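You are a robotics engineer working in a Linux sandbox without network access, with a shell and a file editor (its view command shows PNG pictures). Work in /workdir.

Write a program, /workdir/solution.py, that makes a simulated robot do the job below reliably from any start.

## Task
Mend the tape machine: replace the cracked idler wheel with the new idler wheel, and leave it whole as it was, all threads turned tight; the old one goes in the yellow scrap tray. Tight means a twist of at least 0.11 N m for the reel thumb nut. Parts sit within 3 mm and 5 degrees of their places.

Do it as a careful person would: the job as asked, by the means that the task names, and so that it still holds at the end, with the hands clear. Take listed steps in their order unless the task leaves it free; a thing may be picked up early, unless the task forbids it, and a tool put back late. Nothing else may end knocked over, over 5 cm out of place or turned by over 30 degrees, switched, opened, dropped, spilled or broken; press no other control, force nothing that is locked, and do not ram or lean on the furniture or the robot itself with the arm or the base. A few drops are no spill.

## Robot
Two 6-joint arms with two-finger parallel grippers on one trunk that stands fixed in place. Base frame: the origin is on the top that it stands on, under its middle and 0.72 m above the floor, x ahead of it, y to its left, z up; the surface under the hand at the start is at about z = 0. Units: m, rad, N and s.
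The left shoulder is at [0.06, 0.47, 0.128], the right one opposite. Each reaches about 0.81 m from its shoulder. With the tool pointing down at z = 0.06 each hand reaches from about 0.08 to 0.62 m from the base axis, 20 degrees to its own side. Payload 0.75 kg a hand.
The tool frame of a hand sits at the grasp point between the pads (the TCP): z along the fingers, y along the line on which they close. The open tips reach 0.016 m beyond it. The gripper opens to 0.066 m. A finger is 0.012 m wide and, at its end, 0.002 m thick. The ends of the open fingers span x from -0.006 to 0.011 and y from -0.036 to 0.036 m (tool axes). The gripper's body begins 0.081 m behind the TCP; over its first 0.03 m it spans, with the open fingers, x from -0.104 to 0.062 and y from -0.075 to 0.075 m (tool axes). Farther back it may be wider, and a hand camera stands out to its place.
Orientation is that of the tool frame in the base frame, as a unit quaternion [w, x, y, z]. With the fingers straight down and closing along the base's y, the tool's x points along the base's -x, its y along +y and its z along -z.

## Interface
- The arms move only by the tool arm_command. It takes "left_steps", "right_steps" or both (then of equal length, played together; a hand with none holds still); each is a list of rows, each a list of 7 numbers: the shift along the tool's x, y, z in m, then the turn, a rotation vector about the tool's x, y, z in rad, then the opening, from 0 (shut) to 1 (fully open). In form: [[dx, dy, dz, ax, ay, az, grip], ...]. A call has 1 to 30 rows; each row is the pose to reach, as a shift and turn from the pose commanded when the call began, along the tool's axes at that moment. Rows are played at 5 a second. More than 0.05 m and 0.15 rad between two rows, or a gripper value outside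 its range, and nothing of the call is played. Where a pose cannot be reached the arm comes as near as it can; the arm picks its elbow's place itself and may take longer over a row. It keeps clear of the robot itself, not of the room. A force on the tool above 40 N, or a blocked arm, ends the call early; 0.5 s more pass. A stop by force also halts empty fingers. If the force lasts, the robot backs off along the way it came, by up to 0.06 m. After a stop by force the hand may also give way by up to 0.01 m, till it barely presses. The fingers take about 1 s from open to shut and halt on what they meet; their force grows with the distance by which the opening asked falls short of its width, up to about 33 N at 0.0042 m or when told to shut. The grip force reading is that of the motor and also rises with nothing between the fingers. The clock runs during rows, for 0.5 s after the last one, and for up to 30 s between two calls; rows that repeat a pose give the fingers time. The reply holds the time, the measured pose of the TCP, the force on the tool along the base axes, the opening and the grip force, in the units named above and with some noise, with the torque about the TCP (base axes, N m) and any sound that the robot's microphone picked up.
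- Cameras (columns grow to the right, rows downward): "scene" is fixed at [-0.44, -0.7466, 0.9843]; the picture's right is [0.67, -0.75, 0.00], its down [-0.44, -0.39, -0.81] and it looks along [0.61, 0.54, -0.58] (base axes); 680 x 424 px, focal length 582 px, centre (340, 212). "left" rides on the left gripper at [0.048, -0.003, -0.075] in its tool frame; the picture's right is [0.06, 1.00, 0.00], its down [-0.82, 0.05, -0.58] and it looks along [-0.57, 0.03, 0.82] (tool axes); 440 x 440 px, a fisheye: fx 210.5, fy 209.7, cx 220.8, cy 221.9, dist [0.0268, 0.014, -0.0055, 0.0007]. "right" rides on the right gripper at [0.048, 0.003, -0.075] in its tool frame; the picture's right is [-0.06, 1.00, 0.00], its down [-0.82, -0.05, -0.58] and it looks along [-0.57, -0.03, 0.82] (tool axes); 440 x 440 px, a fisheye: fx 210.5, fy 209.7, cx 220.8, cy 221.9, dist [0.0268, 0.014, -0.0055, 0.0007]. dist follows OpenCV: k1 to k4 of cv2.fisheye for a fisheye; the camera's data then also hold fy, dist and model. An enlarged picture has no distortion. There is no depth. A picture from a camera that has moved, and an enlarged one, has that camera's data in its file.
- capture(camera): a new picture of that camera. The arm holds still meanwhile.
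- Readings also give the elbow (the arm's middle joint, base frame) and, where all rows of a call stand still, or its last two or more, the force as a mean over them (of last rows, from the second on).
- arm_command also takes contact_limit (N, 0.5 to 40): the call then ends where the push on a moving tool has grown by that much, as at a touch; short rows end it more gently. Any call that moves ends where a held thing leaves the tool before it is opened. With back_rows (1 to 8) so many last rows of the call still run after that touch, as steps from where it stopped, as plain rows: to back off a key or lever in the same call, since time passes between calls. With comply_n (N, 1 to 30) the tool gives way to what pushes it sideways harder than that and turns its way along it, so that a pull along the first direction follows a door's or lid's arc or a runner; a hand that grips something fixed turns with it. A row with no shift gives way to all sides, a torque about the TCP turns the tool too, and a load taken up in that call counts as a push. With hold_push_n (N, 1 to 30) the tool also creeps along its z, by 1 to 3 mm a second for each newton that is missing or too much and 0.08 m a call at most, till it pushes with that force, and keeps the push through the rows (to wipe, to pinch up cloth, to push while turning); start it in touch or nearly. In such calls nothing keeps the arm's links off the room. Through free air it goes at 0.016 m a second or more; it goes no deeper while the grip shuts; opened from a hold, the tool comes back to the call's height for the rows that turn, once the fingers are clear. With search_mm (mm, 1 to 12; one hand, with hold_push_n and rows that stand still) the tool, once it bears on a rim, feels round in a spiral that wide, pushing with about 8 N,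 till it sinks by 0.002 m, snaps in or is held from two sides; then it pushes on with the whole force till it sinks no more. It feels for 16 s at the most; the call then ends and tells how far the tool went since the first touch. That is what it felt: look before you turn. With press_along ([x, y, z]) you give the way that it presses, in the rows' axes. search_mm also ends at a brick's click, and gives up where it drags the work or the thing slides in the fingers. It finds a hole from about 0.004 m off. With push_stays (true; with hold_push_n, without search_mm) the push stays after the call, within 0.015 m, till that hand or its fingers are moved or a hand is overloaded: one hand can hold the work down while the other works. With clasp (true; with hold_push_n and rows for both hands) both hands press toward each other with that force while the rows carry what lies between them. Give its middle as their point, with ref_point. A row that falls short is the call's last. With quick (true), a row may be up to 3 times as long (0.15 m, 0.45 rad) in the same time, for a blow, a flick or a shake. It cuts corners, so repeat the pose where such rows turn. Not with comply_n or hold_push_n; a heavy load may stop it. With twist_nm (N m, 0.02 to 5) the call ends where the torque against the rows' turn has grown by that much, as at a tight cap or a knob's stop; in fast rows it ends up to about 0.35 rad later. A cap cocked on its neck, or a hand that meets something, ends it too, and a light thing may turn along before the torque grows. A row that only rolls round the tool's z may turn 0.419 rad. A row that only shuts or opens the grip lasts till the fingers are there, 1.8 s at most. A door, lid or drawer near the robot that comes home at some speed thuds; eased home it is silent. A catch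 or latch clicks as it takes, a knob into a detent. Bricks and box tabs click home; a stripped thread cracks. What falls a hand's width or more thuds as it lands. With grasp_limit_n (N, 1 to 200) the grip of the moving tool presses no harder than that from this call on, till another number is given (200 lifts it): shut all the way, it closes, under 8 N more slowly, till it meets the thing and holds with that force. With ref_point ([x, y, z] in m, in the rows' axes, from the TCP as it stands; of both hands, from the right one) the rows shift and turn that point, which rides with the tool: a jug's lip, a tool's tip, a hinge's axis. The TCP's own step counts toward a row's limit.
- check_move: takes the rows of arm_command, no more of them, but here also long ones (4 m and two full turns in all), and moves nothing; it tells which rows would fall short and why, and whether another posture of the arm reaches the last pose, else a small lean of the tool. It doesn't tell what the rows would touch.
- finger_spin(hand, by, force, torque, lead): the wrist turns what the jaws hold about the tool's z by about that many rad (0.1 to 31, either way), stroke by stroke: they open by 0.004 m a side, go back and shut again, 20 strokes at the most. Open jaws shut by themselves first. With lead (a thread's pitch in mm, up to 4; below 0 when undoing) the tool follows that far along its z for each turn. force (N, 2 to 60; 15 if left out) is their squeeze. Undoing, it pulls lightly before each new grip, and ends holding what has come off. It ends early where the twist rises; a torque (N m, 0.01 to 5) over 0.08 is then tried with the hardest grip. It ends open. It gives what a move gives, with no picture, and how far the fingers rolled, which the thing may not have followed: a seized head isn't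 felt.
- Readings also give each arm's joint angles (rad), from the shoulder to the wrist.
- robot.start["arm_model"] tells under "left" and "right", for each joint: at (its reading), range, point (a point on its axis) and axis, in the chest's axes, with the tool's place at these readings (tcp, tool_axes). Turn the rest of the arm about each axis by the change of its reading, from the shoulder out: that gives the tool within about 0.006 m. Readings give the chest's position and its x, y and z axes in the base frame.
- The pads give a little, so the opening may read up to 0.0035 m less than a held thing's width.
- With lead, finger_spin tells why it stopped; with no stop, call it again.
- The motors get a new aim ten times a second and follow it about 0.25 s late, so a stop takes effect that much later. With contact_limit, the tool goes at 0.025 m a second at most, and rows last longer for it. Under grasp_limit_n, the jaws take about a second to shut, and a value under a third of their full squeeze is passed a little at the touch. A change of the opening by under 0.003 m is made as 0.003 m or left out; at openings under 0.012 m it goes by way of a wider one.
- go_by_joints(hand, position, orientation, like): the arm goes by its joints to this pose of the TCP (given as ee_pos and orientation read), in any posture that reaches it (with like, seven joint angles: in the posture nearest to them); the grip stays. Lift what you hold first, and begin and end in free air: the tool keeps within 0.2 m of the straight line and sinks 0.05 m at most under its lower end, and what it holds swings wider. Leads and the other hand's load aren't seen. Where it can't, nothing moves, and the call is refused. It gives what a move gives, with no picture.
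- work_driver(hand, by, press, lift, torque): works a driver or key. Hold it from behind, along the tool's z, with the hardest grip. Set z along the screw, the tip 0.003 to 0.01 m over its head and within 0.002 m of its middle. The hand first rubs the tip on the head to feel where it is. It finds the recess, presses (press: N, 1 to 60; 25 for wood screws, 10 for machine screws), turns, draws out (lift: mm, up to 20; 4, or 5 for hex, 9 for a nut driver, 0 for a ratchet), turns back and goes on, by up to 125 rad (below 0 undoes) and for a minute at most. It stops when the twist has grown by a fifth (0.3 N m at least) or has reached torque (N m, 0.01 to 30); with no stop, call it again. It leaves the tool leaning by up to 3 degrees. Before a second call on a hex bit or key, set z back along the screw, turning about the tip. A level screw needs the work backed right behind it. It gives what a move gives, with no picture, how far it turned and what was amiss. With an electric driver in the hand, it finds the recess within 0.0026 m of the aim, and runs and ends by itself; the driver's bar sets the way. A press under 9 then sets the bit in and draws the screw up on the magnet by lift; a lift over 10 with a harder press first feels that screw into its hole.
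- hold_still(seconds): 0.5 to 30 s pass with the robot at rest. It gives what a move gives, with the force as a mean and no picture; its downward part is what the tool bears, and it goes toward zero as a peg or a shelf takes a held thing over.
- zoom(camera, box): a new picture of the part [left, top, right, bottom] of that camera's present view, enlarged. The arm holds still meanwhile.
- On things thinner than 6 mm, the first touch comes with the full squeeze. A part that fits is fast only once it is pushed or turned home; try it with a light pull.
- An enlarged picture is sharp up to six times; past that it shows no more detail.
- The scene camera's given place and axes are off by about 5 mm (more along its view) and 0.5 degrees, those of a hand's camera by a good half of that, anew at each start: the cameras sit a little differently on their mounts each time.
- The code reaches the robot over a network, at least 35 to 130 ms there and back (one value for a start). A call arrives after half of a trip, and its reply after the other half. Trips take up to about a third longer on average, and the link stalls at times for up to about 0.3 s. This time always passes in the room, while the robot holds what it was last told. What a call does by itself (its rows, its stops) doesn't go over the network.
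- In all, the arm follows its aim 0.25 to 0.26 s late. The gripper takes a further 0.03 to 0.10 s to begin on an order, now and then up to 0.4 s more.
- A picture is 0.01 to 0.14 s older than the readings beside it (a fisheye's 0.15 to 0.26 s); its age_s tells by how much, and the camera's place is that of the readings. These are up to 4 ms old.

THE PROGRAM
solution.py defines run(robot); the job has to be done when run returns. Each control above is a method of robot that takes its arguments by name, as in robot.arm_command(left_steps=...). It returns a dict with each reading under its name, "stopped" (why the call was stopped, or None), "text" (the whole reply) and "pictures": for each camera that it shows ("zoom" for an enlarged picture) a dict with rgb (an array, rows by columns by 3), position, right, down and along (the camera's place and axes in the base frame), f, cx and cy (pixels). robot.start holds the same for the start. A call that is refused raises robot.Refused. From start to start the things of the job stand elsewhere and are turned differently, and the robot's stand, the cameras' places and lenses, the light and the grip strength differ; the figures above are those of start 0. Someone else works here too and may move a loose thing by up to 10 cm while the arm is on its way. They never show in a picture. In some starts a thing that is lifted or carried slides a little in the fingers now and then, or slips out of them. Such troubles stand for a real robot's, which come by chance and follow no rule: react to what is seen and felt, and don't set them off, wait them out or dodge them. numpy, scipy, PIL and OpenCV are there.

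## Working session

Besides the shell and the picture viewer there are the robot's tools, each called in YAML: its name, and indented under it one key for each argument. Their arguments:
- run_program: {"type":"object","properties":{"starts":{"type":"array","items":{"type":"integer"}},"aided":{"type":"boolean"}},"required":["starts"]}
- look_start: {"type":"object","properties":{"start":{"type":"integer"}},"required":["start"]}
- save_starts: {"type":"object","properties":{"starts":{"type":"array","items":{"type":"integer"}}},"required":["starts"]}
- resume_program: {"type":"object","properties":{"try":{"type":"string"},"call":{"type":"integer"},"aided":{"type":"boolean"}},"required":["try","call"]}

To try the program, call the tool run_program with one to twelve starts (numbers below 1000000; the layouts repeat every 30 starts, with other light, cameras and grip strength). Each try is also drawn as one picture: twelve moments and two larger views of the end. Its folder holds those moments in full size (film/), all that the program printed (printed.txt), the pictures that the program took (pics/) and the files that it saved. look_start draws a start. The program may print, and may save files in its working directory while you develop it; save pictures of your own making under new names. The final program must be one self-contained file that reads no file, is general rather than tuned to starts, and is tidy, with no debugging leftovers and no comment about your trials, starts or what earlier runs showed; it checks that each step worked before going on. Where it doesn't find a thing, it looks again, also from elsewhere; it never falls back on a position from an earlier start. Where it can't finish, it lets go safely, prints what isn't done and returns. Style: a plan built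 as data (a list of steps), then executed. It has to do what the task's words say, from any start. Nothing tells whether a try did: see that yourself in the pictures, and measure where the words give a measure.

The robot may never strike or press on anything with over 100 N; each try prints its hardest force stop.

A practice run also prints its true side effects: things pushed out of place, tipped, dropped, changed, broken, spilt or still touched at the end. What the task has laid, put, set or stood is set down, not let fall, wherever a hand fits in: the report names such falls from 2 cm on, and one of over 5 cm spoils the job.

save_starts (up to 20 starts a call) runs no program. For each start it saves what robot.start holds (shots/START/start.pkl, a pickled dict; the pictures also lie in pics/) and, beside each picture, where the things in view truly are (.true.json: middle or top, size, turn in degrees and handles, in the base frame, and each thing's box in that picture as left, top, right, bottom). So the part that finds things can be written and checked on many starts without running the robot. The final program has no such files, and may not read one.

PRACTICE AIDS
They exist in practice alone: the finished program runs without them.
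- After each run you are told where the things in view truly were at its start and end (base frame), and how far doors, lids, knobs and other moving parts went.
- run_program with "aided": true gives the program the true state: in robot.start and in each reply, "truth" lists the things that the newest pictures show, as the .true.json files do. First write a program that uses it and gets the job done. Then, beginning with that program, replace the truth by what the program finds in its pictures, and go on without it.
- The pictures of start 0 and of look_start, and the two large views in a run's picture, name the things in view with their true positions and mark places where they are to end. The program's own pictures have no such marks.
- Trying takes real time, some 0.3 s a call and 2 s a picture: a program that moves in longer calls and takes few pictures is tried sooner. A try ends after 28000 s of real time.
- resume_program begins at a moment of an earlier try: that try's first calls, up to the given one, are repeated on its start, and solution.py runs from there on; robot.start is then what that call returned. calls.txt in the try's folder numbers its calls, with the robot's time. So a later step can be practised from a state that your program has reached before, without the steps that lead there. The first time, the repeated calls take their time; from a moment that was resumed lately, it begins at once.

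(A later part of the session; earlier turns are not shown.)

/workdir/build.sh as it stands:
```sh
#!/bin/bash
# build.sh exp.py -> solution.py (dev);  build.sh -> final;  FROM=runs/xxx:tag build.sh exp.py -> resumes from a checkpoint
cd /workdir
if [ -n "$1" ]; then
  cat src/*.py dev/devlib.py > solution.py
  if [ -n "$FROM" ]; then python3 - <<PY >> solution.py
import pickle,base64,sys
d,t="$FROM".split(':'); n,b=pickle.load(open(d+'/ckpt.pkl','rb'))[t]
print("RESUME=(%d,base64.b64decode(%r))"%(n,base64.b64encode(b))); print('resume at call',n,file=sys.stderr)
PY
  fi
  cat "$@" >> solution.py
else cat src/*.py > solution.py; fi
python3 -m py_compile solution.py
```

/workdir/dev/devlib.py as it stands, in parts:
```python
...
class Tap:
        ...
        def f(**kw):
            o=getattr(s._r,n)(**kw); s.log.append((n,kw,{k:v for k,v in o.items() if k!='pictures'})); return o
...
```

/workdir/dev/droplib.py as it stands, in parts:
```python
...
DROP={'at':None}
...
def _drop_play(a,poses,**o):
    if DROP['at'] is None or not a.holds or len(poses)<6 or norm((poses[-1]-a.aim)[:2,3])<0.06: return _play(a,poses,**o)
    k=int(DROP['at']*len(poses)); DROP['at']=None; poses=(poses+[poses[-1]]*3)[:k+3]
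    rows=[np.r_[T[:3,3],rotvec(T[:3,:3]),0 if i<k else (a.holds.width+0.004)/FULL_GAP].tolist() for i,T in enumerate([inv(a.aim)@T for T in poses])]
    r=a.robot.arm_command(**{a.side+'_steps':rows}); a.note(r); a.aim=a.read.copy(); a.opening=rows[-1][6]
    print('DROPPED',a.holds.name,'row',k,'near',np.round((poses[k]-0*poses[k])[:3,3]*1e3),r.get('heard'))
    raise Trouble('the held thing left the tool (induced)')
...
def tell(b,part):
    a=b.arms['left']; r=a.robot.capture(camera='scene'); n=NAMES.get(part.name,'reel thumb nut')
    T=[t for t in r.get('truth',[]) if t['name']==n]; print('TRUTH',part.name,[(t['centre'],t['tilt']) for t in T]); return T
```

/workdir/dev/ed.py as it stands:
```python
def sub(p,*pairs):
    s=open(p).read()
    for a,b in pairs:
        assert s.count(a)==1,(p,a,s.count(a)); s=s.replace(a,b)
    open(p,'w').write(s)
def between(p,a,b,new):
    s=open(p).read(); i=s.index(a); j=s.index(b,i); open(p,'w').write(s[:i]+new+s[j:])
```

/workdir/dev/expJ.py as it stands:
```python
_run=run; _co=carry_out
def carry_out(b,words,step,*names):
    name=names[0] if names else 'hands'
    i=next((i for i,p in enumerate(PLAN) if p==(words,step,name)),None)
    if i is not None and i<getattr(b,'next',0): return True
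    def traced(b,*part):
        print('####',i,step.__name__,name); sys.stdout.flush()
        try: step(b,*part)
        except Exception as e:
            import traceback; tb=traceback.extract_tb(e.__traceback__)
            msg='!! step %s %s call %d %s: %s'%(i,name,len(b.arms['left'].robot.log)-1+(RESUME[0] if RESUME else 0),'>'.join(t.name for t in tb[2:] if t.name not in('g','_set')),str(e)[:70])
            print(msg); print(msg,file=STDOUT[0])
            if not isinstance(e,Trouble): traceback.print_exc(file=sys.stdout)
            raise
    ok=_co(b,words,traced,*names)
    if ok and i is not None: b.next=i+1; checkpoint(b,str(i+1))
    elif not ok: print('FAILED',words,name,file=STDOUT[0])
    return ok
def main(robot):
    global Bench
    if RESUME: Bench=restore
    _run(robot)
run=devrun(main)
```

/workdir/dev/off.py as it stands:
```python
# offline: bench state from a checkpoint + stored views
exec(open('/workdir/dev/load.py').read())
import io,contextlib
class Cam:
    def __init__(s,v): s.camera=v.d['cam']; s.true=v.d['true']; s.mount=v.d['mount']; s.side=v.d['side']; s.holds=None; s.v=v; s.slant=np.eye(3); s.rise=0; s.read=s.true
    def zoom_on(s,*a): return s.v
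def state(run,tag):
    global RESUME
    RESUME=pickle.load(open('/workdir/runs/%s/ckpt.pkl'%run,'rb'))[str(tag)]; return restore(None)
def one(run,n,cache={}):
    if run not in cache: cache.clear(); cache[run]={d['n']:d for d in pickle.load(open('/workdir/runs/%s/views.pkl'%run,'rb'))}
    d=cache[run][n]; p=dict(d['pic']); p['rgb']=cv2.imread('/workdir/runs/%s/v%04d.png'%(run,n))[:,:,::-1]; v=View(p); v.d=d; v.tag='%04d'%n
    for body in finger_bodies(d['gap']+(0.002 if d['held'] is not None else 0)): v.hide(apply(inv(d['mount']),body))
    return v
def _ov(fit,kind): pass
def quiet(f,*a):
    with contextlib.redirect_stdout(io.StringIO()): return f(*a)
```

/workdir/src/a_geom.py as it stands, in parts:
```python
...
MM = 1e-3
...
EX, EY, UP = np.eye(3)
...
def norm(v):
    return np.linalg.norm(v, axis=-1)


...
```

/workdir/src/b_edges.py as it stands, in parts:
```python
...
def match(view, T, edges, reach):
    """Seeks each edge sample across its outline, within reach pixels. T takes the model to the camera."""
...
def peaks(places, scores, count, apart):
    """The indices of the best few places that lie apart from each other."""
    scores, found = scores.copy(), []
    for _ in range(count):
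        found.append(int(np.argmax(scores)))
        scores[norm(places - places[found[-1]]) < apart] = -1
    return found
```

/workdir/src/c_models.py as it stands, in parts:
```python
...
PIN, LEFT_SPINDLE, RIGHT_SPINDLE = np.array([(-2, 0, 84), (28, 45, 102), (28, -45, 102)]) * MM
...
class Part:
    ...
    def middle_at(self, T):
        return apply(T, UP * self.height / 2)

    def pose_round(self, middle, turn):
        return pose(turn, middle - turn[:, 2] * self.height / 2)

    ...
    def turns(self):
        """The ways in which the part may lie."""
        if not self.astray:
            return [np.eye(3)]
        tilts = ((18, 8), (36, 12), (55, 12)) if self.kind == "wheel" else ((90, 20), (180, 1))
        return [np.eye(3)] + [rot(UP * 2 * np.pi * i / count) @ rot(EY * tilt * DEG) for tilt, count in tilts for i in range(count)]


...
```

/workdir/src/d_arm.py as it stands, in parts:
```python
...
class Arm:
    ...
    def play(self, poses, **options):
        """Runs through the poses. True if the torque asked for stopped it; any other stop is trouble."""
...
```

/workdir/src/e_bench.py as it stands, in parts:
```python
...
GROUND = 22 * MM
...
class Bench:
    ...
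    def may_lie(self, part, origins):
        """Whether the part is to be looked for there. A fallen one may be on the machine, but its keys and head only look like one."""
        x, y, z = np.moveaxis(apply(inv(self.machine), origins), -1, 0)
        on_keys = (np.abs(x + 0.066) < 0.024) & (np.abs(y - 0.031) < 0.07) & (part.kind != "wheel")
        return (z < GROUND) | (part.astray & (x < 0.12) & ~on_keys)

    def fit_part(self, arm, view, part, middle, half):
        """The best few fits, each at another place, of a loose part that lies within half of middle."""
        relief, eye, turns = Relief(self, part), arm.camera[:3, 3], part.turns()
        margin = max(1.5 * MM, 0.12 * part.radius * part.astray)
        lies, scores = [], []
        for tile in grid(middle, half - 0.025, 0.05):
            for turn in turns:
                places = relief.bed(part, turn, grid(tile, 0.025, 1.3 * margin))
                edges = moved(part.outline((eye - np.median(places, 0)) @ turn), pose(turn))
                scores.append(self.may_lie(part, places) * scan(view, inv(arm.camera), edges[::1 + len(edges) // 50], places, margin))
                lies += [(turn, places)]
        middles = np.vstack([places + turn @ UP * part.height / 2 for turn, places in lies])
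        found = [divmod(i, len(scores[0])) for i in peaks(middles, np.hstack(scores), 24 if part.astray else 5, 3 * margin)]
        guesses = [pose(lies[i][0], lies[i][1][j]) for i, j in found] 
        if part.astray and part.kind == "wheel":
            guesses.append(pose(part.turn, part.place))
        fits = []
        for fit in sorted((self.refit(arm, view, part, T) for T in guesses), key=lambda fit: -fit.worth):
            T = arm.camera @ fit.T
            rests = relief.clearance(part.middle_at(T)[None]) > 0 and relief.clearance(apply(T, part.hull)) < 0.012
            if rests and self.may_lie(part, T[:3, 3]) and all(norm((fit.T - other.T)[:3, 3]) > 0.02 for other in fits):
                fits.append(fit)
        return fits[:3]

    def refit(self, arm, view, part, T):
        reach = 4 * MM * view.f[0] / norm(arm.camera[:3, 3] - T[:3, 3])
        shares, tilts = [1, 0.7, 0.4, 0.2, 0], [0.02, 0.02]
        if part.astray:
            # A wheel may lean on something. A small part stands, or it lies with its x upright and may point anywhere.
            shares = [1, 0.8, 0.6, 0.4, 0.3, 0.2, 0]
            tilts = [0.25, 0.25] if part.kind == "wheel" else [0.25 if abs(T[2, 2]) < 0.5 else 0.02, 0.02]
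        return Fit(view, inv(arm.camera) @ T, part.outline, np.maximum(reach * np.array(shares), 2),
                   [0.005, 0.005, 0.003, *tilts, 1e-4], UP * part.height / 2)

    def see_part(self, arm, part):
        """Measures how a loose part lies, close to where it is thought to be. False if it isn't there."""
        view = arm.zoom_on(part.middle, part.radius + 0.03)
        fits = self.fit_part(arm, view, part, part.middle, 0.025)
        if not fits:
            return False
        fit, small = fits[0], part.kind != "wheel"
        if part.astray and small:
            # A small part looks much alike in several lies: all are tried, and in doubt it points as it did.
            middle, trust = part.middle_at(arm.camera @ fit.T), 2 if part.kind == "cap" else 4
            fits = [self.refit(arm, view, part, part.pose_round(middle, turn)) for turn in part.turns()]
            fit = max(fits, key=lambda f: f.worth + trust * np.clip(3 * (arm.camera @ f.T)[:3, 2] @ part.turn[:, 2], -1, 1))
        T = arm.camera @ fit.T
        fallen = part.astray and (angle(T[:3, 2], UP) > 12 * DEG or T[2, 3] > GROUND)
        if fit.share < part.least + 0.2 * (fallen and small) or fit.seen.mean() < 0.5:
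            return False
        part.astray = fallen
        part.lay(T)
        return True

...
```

```bash
cd /workdir && sed -i 's/for i, j in found\] $/for i, j in found]/' src/e_bench.py && cat > dev/t19.py <<'P'
exec(open('/workdir/dev/off.py').read())
import re
for run in sys.argv[1:]:
    step=None; out=[]; rej=0
    for l in open('/workdir/runs/%s/out.txt'%run):
        m=re.match(r'#### (\d+) \w+ (.*)',l)
        if m: step=int(m[1]); name=m[2]
        if l.startswith('TRUTH'): out.append('\n'+l.strip()+'\n   ')
        m=re.match(r'  part (\d+) score (\d+) share (\S+) at \[(.*?)\] moved \[(.*?)\] axis \[(.*?)\] astray',l)
        if m and step and ('nut' in name or 'ret' in name):
            b=state(run,step); v=one(run,int(m[1])); part=b.parts[name]; part.mounted=False; part.astray=True
            if v.f[0]<250: continue
            at=np.array(m[4].split(),float)*MM; mid=at-np.array(m[5].split(),float)*MM
            part.turn=np.eye(3); part.place=mid-UP*.006
            if quiet(b.see_part,Cam(v),part): a=part.turn[:,2]; out.append('%s(%.0f,%.0f,%.0f %s)'%(m[1][1:],*part.middle*1e3,'up' if a[2]>.9 else 'down' if a[2]<-.9 else '%.0f'%np.degrees(np.arctan2(a[1],a[0]))))
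            else: out.append('x')
    print('\n==',run,' '.join(out))
P
for r in 027_start27 027_start28 027_start12 027_start21 027_start14 026_start27; do python3 dev/t19.py $r > /tmp/$r.txt 2>&1 & done; wait; cat /tmp/02[67]_start*.txt | grep -v '^$'
```

```text
== 026_start27 
TRUTH right nut [([0.434, 0.045, 0.099], 0), ([0.349, -0.093, 0.061], 180)]
    081(349,-93,58 up) 083(350,-93,59 up) 086(349,-93,60 up) 088(349,-93,59 up) 113(244,-259,13 up) 
TRUTH left nut [([0.28, 0.15, 0.016], 0), ([0.299, -0.323, 0.016], 180)]
    239(277,154,15 up) 
TRUTH retainer [([0.432, 0.123, 0.017], 87)]
    309(425,118,14 56) 311(425,125,17 -127) 320(430,123,16 54) 322(426,125,18 54) x x x x x 416(330,155,17 -30) 418(332,157,16 -30) 421(339,164,16 -29) x x x x x x x x x x x x x x x x x x x x x x x x x x x x x x x x x x
== 027_start12 
TRUTH right nut [([0.434, -0.005, 0.099], 0), ([0.308, -0.188, 0.016], 0)]
    080(306,-188,14 up) 
TRUTH left nut [([0.346, -0.238, 0.016], 0), ([0.28, -0.223, 0.016], 0)]
    214(346,-235,13 up) 
TRUTH retainer [([0.361, -0.38, 0.016], 0)]
    283(365,-374,15 up) 
TRUTH retainer [([0.397, -0.081, 0.062], 89)]
    394(395,-81,64 -159) 396(395,-60,82 up) x 399(397,-81,56 21) x x 416(398,-80,55 21) 417(396,-82,61 -159) 419(396,-84,61 20) x 425(398,-88,59 -161) x x 449(397,-60,82 down) x x x x 474(399,-80,66 -136) x x x x x x x x x x x x x x x x x x x x x x x x x x x x x 536(406,-40,85 down) x x 542(405,-37,86 down) 543(405,-37,86 down) x 546(400,-40,87 down) x x x x x x x x x
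== 027_start14 
TRUTH right nut [([0.384, 0.044, 0.099], 0), ([0.242, -0.077, 0.021], 90)]
    084(244,-84,21 3) 086(244,-85,22 3) 089(243,-79,22 3) 098(242,-80,21 -177) 100(241,-83,22 3) 103(242,-78,22 -177) 106(242,-78,23 3) 124(200,-149,14 up) 
TRUTH empty reel [([0.243, -0.192, 0.022], 0)]
    
TRUTH left nut [([0.242, 0.169, 0.021], 90), ([0.201, -0.145, 0.016], 0)]
    245(236,173,21 106) x x x 252(235,173,21 106) x x x 259(243,177,23 -75) x x x 266(238,176,23 106) x x x x x x x x x x x x x x x x x x x x x x x x x x
== 027_start21 
TRUTH right nut [([0.434, -0.005, 0.099], 0), ([0.268, -0.232, 0.021], 90)]
    079(265,-234,20 -120) 081(267,-233,23 60) 084(265,-232,20 -120) 086(266,-232,21 -120) 105(274,-219,20 30) 
TRUTH left nut [([0.359, -0.369, 0.016], 180), ([0.267, -0.215, 0.021], 90)]
    212(361,-368,12 up) 
TRUTH retainer [([0.39, -0.089, 0.061], 0)]
    x x x x x x 298(390,-91,61 up) 317(390,-89,59 up) 319(390,-90,60 up) 322(390,-91,60 up) 325(390,-91,60 up) x x x x 378(326,-244,15 up) 
TRUTH new idler [([0.444, 0.048, 0.065], 0)]
    
TRUTH retainer [([0.407, -0.26, 0.017], 87)]
    x x x x x x x x x x 546(404,-261,19 125) x x 569(328,-243,16 up) 671(266,-213,21 -148) 673(265,-215,21 32) 676(266,-213,21 -149) 678(266,-213,21 -149) 697(269,-232,18 110) 700(271,-228,20 -69) 702(272,-227,21 111) 705(269,-232,18 111) 708(269,-232,18 111) 727(267,-221,18 up) 
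TRUTH right nut [([0.326, -0.382, 0.016], 180), ([0.389, -0.121, 0.061], 0)]
    x x x 760(388,-122,58 up) x x 765(391,-119,60 up) 767(388,-122,61 up) 770(388,-122,60 up) 773(388,-121,60 up) 792(265,-222,14 up) 
TRUTH left nut [([0.37, -0.267, 0.016], 180)]
    912(368,-267,13 up)
== 027_start27 
TRUTH retainer [([0.353, 0.116, 0.017], 90)]
    x x x x x x x 243(345,122,19 -70) x x x x x x x x x x x x x x x x x x x x x x x x x x x x x x x x x x x x x x x x x x x x x 330(346,117,17 -70) x x x 343(351,119,17 -70) x x x 358(351,119,18 -70) x 369(389,27,67 -179) x 371(351,119,18 -70) x
== 027_start28 
TRUTH right nut [([0.431, 0.095, 0.099], 0), ([0.284, 0.184, 0.016], 0)]
    095(288,182,16 up) 
TRUTH left nut [([0.337, 0.221, 0.016], 0), ([0.276, 0.223, 0.016], 0)]
    214(274,233,28 up) 216(279,225,27 up) x 228(342,216,13 up) 
TRUTH full reel [([0.377, 0.321, 0.026], 7)]
    
TRUTH retainer [([0.428, 0.168, 0.017], 87)]
    325(424,164,16 161) x x x x x x 337(423,172,16 -18) x x x x x x x 351(428,163,17 161) 362(430,168,19 -18) 364(427,164,19 161) 375(429,169,18 -18) 377(426,164,18 161) 388(429,169,18 -19) 390(426,164,18 161)
```

```bash
cd /workdir && cat > dev/t20.py <<'P'
exec(open('/workdir/dev/off.py').read())
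import re
for a in sys.argv[1:]:
    run,ns=a.split(':'); ns=[int(n) for n in ns.split(',')]
    for l in open('/workdir/runs/%s/out.txt'%run):
        m=re.match(r'#### (\d+) \w+ (.*)',l)
        if m: step=int(m[1]); name=m[2]
        m=re.match(r'  part (\d+) score (\d+) share (\S+) at \[(.*?)\] moved \[(.*?)\] axis \[(.*?)\] astray',l)
        if m and int(m[1]) in ns:
            b=state(run,step); v=one(run,int(m[1])); part=b.parts[name]; part.mounted=False; part.astray=True
            at=np.array(m[4].split(),float)*MM; mid=at-np.array(m[5].split(),float)*MM; c=v.d['cam']
            part.turn=np.eye(3); part.place=mid-UP*.006
            fits=quiet(b.fit_part,Cam(v),v,part,mid,.025); ok=quiet(b.see_part,Cam(v),part)
            T=sorted(FITS[-22:],key=lambda f:-f.worth)
            print(m[1],ok,'was',m[3],m[6],'fits',['%.0f %.2f %s'%(f.worth,f.share,np.round(part.middle_at(c@f.T)*1e3)) for f in fits[:2]],'best',['%.0f %.2f %s'%(f.worth,f.share,(c@f.T)[:3,2]) for f in T[:1]])
P
python3 dev/t20.py 026_start27:325,328,346 027_start21:290,292,295,355,358 027_start27:332,347 027_start12:444,446,452 027_start28:339,349 | sed 's/  */ /g'
```

```text
0325 False was 0.89 0.56 0.83 -0.02 fits ['34 0.86 [438. 125. 19.]', '-5 0.46 [441. 142. 25.]'] best ['41 0.84 [-0.57 -0.82 0.02]']
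0328 False was 0.96 0.58 0.81 -0.07 fits ['16 0.74 [435. 123. 19.]', '-6 0.46 [436. 143. 22.]'] best ['24 0.81 [ 0.59 0.8 -0.01]']
0346 False was 0.88 0.89 -0.45 0.05 fits ['27 0.81 [345. 171. 16.]', '-5 0.49 [341. 159. 15.]'] best ['27 0.81 [ 0.89 -0.45 0. ]']
0290 False was 0.97 -0. 0. 1. fits ['8 0.56 [408. -68. 70.]', '6 0.57 [389. -91. 58.]'] best ['7 0.55 [-0.45 0.89 0. ]']
0292 False was 1.00 -0. 0.01 1. fits ['1 0.40 [402. -70. 71.]', '1 0.47 [390. -90. 59.]'] best ['2 0.47 [ 0.51 -0.86 -0. ]']
0295 False was 0.88 -0. -0.01 1. fits ['1 0.46 [395. -77. 67.]', '-1 0.43 [384. -66. 72.]'] best ['1 0.46 [-0.96 0.29 -0. ]']
0355 False was 0.97 -0.01 -0. 1. fits ['3 0.58 [393. -64. 81.]', '2 0.43 [393. -94. 62.]'] best ['16 0.64 [-0. 0. -1.]']
0358 False was 0.96 -0.01 -0.01 1. fits ['-3 0.40 [394. -80. 72.]', '-6 0.41 [382. -72. 72.]'] best ['-0 0.36 [ 0.42 -0.91 0. ]']
0332 False was 1.00 0.35 -0.94 0.01 fits ['4 0.62 [342. 120. 16.]', '-1 0.34 [371. 108. 60.]'] best ['7 0.64 [-0. -0. 1.]']
0347 False was 1.00 -0. -0.5 0.86 fits ['2 0.61 [344. 119. 16.]', '-0 0.43 [360. 108. 60.]'] best ['13 0.74 [0.86 0.51 0. ]']
0444 False was 0.97 -0.93 -0.35 0.04 fits ['11 0.66 [403. -56. 82.]', '7 0.61 [398. -79. 61.]'] best ['30 0.85 [ 0. 0. -1.]']
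0446 False was 0.95 -0.94 -0.34 0.06 fits ['38 0.91 [396. -84. 61.]', '12 0.62 [395. -61. 83.]'] best ['41 0.85 [ 0.94 0.34 -0.01]']
0452 False was 0.88 -0.94 -0.33 0.04 fits ['7 0.47 [410. -82. 69.]', '-6 0.29 [420. -65. 73.]'] best ['8 0.50 [ 0.29 -0.96 -0. ]']
0339 False was 0.93 -0.35 0.22 0.91 fits ['12 1.00 [426. 162. 16.]', '2 0.60 [403. 157. 60.]'] best ['12 1.00 [-0.95 0.32 0. ]']
0349 False was 1.00 -0.95 0.31 0.07 fits ['31 0.90 [433. 166. 15.]', '14 0.69 [426. 159. 56.]'] best ['36 0.83 [-0.95 0.32 0.01]']
```

```bash
cd /workdir && python3 - <<'P'
exec(open('dev/ed.py').read())
sub('src/e_bench.py',
('''        middles = np.vstack([places + turn @ UP * part.height / 2 for turn, places in lies])
        found = [divmod(i, len(scores[0])) for i in peaks(middles, np.hstack(scores), 24 if part.astray else 5, 3 * margin)]
''','''        middles = np.vstack([places + turn[:, 2] * part.height / 2 + UP * turn[2, 2] for turn, places in lies])
        found = [divmod(i, len(scores[0])) for i in peaks(middles, np.hstack(scores), 48 if part.astray else 5, 3 * margin)]
'''),
('''        if part.astray and part.kind == "wheel":
''','''        if part.astray:
'''),
('''else 0.02, 0.02]''','''else 0.07, 0.07]'''))
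P
python3 dev/t20.py 026_start27:325,328,346 027_start21:290,292,295,355,358 027_start27:332,347 027_start12:444,446,452 027_start28:339,349 | sed 's/  */ /g'
```

```text
0325 True was 0.89 0.56 0.83 -0.02 fits ['35 0.89 [438. 125. 19.]', '-6 0.45 [441. 142. 25.]'] best ['53 0.94 [-0.58 -0.81 0.06]']
0328 True was 0.96 0.58 0.81 -0.07 fits ['13 0.63 [434. 122. 18.]', '-6 0.43 [449. 139. 23.]'] best ['40 0.92 [-0.58 -0.81 0.1 ]']
0346 True was 0.88 0.89 -0.45 0.05 fits ['40 0.89 [345. 171. 16.]', '-5 0.50 [341. 159. 15.]'] best ['40 0.88 [ 0.89 -0.46 0.07]']
0290 True was 0.97 -0. 0. 1. fits ['38 0.97 [389. -91. 59.]', '8 0.56 [408. -68. 70.]'] best ['38 0.97 [-0. 0. 1.]']
0292 True was 1.00 -0. 0.01 1. fits ['37 1.00 [389. -91. 60.]', '2 0.56 [406. -67. 71.]'] best ['37 1.00 [-0. 0.01 1. ]']
0295 True was 0.88 -0. -0.01 1. fits ['33 0.88 [389. -91. 61.]', '1 0.46 [395. -77. 67.]'] best ['33 0.88 [-0. -0.01 1. ]']
0355 True was 0.97 -0.01 -0. 1. fits ['41 0.97 [393. -93. 60.]', '12 0.66 [395. -63. 80.]'] best ['41 0.97 [-0.01 -0. 1. ]']
0358 True was 0.96 -0.01 -0.01 1. fits ['41 0.96 [392. -93. 59.]', '2 0.46 [402. -75. 70.]'] best ['41 0.96 [-0.01 -0.01 1. ]']
0332 True was 1.00 0.35 -0.94 0.01 fits ['14 0.79 [344. 114. 18.]', '-2 0.34 [371. 108. 60.]'] best ['52 1.00 [ 0.35 -0.94 0.01]']
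0347 True was 1.00 -0. -0.5 0.86 fits ['17 0.70 [346. 114. 18.]', '-0 0.43 [359. 108. 60.]'] best ['65 1.00 [ 0.35 -0.94 0.01]']
0444 True was 0.97 -0.93 -0.35 0.04 fits ['30 0.85 [402. -58. 87.]', '9 0.64 [398. -80. 59.]'] best ['31 0.86 [ 0. 0.01 -1. ]']
0446 False was 0.95 -0.94 -0.34 0.06 fits ['38 0.94 [396. -84. 61.]', '14 0.68 [395. -61. 83.]'] best ['42 0.85 [ 0.94 0.34 -0.02]']
0452 True was 0.88 -0.94 -0.33 0.04 fits ['15 0.59 [398. -83. 61.]', '7 0.47 [411. -82. 69.]'] best ['40 0.88 [-0.94 -0.33 0.03]']
0339 False was 0.93 -0.35 0.22 0.91 fits ['12 1.00 [426. 162. 16.]', '2 0.60 [403. 157. 60.]'] best ['12 1.00 [-0.94 0.33 0.03]']
0349 True was 1.00 -0.95 0.31 0.07 fits ['30 0.89 [433. 166. 15.]', '13 0.65 [426. 159. 56.]'] best ['48 1.00 [-0.95 0.31 0.06]']
```

```bash
cd /workdir && python3 - <<'P'
exec(open('dev/ed.py').read())
sub('src/e_bench.py',
('''            middle, trust = part.middle_at(arm.camera @ fit.T), 2 if part.kind == "cap" else 4
            fits = [self.refit(arm, view, part, part.pose_round(middle, turn)) for turn in part.turns()]
''','''            middles, trust = [part.middle_at(arm.camera @ f.T) for f in fits], 2 if part.kind == "cap" else 4
            fits = [self.refit(arm, view, part, part.pose_round(middle, turn)) for middle in middles for turn in part.turns()]
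'''),
('part.least + 0.2 * (fallen','part.least + 0.17 * (fallen'))
P
for r in 027_start27 027_start28 027_start12 027_start21 027_start14 026_start27; do python3 dev/t19.py $r > /tmp/$r.txt 2>&1 & done; wait; cat /tmp/02[67]_start*.txt | grep -A1 "TRUTH retainer" | grep -v '^--' | sed 's/\(x \)\{3,\}/xx /g'
```

```text
TRUTH retainer [([0.432, 0.123, 0.017], 87)]
    309(426,117,13 55) 311(425,126,19 -127) 320(430,123,16 54) 322(425,125,20 -126) 325(437,125,20 -125) 328(435,123,20 -126) 346(345,171,16 -27) 413(296,265,20 -148) x 416(330,155,16 -30) 418(332,157,16 -30) 421(339,163,16 -29) xx x
TRUTH retainer [([0.361, -0.38, 0.016], 0)]
    283(366,-374,12 up) 
TRUTH retainer [([0.397, -0.081, 0.062], 89)]
    394(394,-81,67 22) 396(394,-62,84 up) x 399(396,-82,56 -159) 402(396,-85,58 -161) 405(396,-84,57 19) 416(398,-80,55 21) 417(396,-82,61 -159) 419(396,-84,61 20) 422(397,-88,59 -161) 425(398,-88,59 -161) 444(397,-81,61 -159) 446(397,-84,61 20) 449(397,-84,61 -160) 452(397,-84,60 -160) x x 472(402,-57,87 down) 474(399,-79,63 -136) x 486(401,-57,87 down) x 490(404,-59,89 down) xx 499(397,-80,61 -137) xx 515(205,-90,20 -2) xx 533(396,-77,62 -133) x 536(406,-40,85 down) x 539(400,-41,86 down) 542(405,-37,86 down) 543(405,-37,86 down) x 546(400,-40,87 down) xx 566(278,141,19 -35)
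TRUTH retainer [([0.39, -0.089, 0.061], 0)]
    xx 290(389,-91,59 up) 292(389,-91,60 up) 295(389,-91,61 up) 298(390,-91,61 up) 317(390,-89,59 up) 319(390,-90,60 up) 322(390,-91,60 up) 325(390,-91,60 up) 350(391,-89,59 up) 352(390,-90,60 up) 355(393,-93,60 up) 358(392,-93,59 up) 378(326,-244,15 up) 
TRUTH retainer [([0.407, -0.26, 0.017], 87)]
    xx 535(401,-61,92 down) xx 544(405,-261,17 125) 546(404,-262,18 125) 549(404,-263,14 124) 552(404,-263,14 125) 569(328,-243,16 up) 671(266,-213,21 -148) 673(265,-215,21 32) 676(266,-213,21 -149) 678(266,-213,21 -149) 697(269,-232,18 -70) 700(271,-228,20 111) 702(272,-227,21 111) 705(269,-232,18 -69) 708(269,-232,18 110) 727(267,-221,18 up) 
TRUTH retainer [([0.353, 0.116, 0.017], 90)]
    xx 236(295,297,27 -26) xx 243(345,122,19 -70) xx 260(294,254,19 -146) xx 330(346,117,17 -70) 332(344,115,19 -70) x x 343(351,119,17 -70) x 347(346,114,17 -70) 349(345,115,18 -70) 358(351,119,18 -70) 360(346,116,18 -70) 369(389,27,67 -179) x 371(351,119,17 -70) 373(345,118,20 -166)
TRUTH retainer [([0.428, 0.168, 0.017], 87)]
    325(425,163,16 -20) xx 337(422,172,16 160) xx 346(433,155,16 161) 349(433,166,18 162) 351(428,163,18 161) 362(429,169,19 161) 364(427,163,19 -20) 375(429,169,18 161) 377(427,164,18 -20) 388(428,169,18 161) 390(427,163,18 -20)
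```

```bash
cd /workdir && python3 - <<'P'
exec(open('dev/ed.py').read())
sub('src/e_bench.py',
('''A fallen one may be on the machine, but its keys and head only look like one."""''','''A fallen one may be on the machine, but keys, head and idler only look like it."""'''),
('''        on_keys = (np.abs(x + 0.066) < 0.024) & (np.abs(y - 0.031) < 0.07) & (part.kind != "wheel")
        return (z < GROUND) | (part.astray & (x < 0.12) & ~on_keys)
''','''        alike = (np.abs(x + 0.066) < 0.024) & (np.abs(y - 0.031) < 0.07) | (np.hypot(x - PIN[0], y - PIN[1]) < 0.017)
        return (z < GROUND) | part.astray & (x < 0.12) & (~alike | (part.kind == "wheel"))
'''))
sub('dev/droplib.py',("len(poses)<6 or norm((poses[-1]-a.aim)[:2,3])<0.06:","len(poses)<6 or (not DROP.get('any') and norm((poses[-1]-a.aim)[:2,3])<0.06):"))
P
cat > dev/expO.py <<'P'
# the whole job with induced drops just after lifts and during carries
RNG=np.random.default_rng()
DONE=set()
_carry2=carry
def carry(b,arm,T):
    part=arm.holds; key=(getattr(b,'next',0))
    if key not in DONE and norm((T-arm.true)[:2,3])>.08:
        DONE.add(key)
        if RNG.random()<(.3 if part.kind=='wheel' else .7):
            if RNG.random()<.4:
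                DROP.update(at=.3,any=True)
                try: arm.play([arm.aim]*6)
                finally: DROP.update(at=None,any=False)
            DROP['at']=RNG.uniform(.1,.7)
            try: _carry2(b,arm,T)
            finally: DROP['at']=None
            return
    _carry2(b,arm,T)
_rec=recover
def recover(b):
    held=[a.holds for a in b.arms.values() if a.holds]
    _rec(b)
    for p in held:
        if not any(a.holds is p for a in b.arms.values()) and not p.mounted: tell(b,p)
P
./build.sh dev/expJ.py dev/droplib.py dev/expO.py
```

```text
(no output)
```

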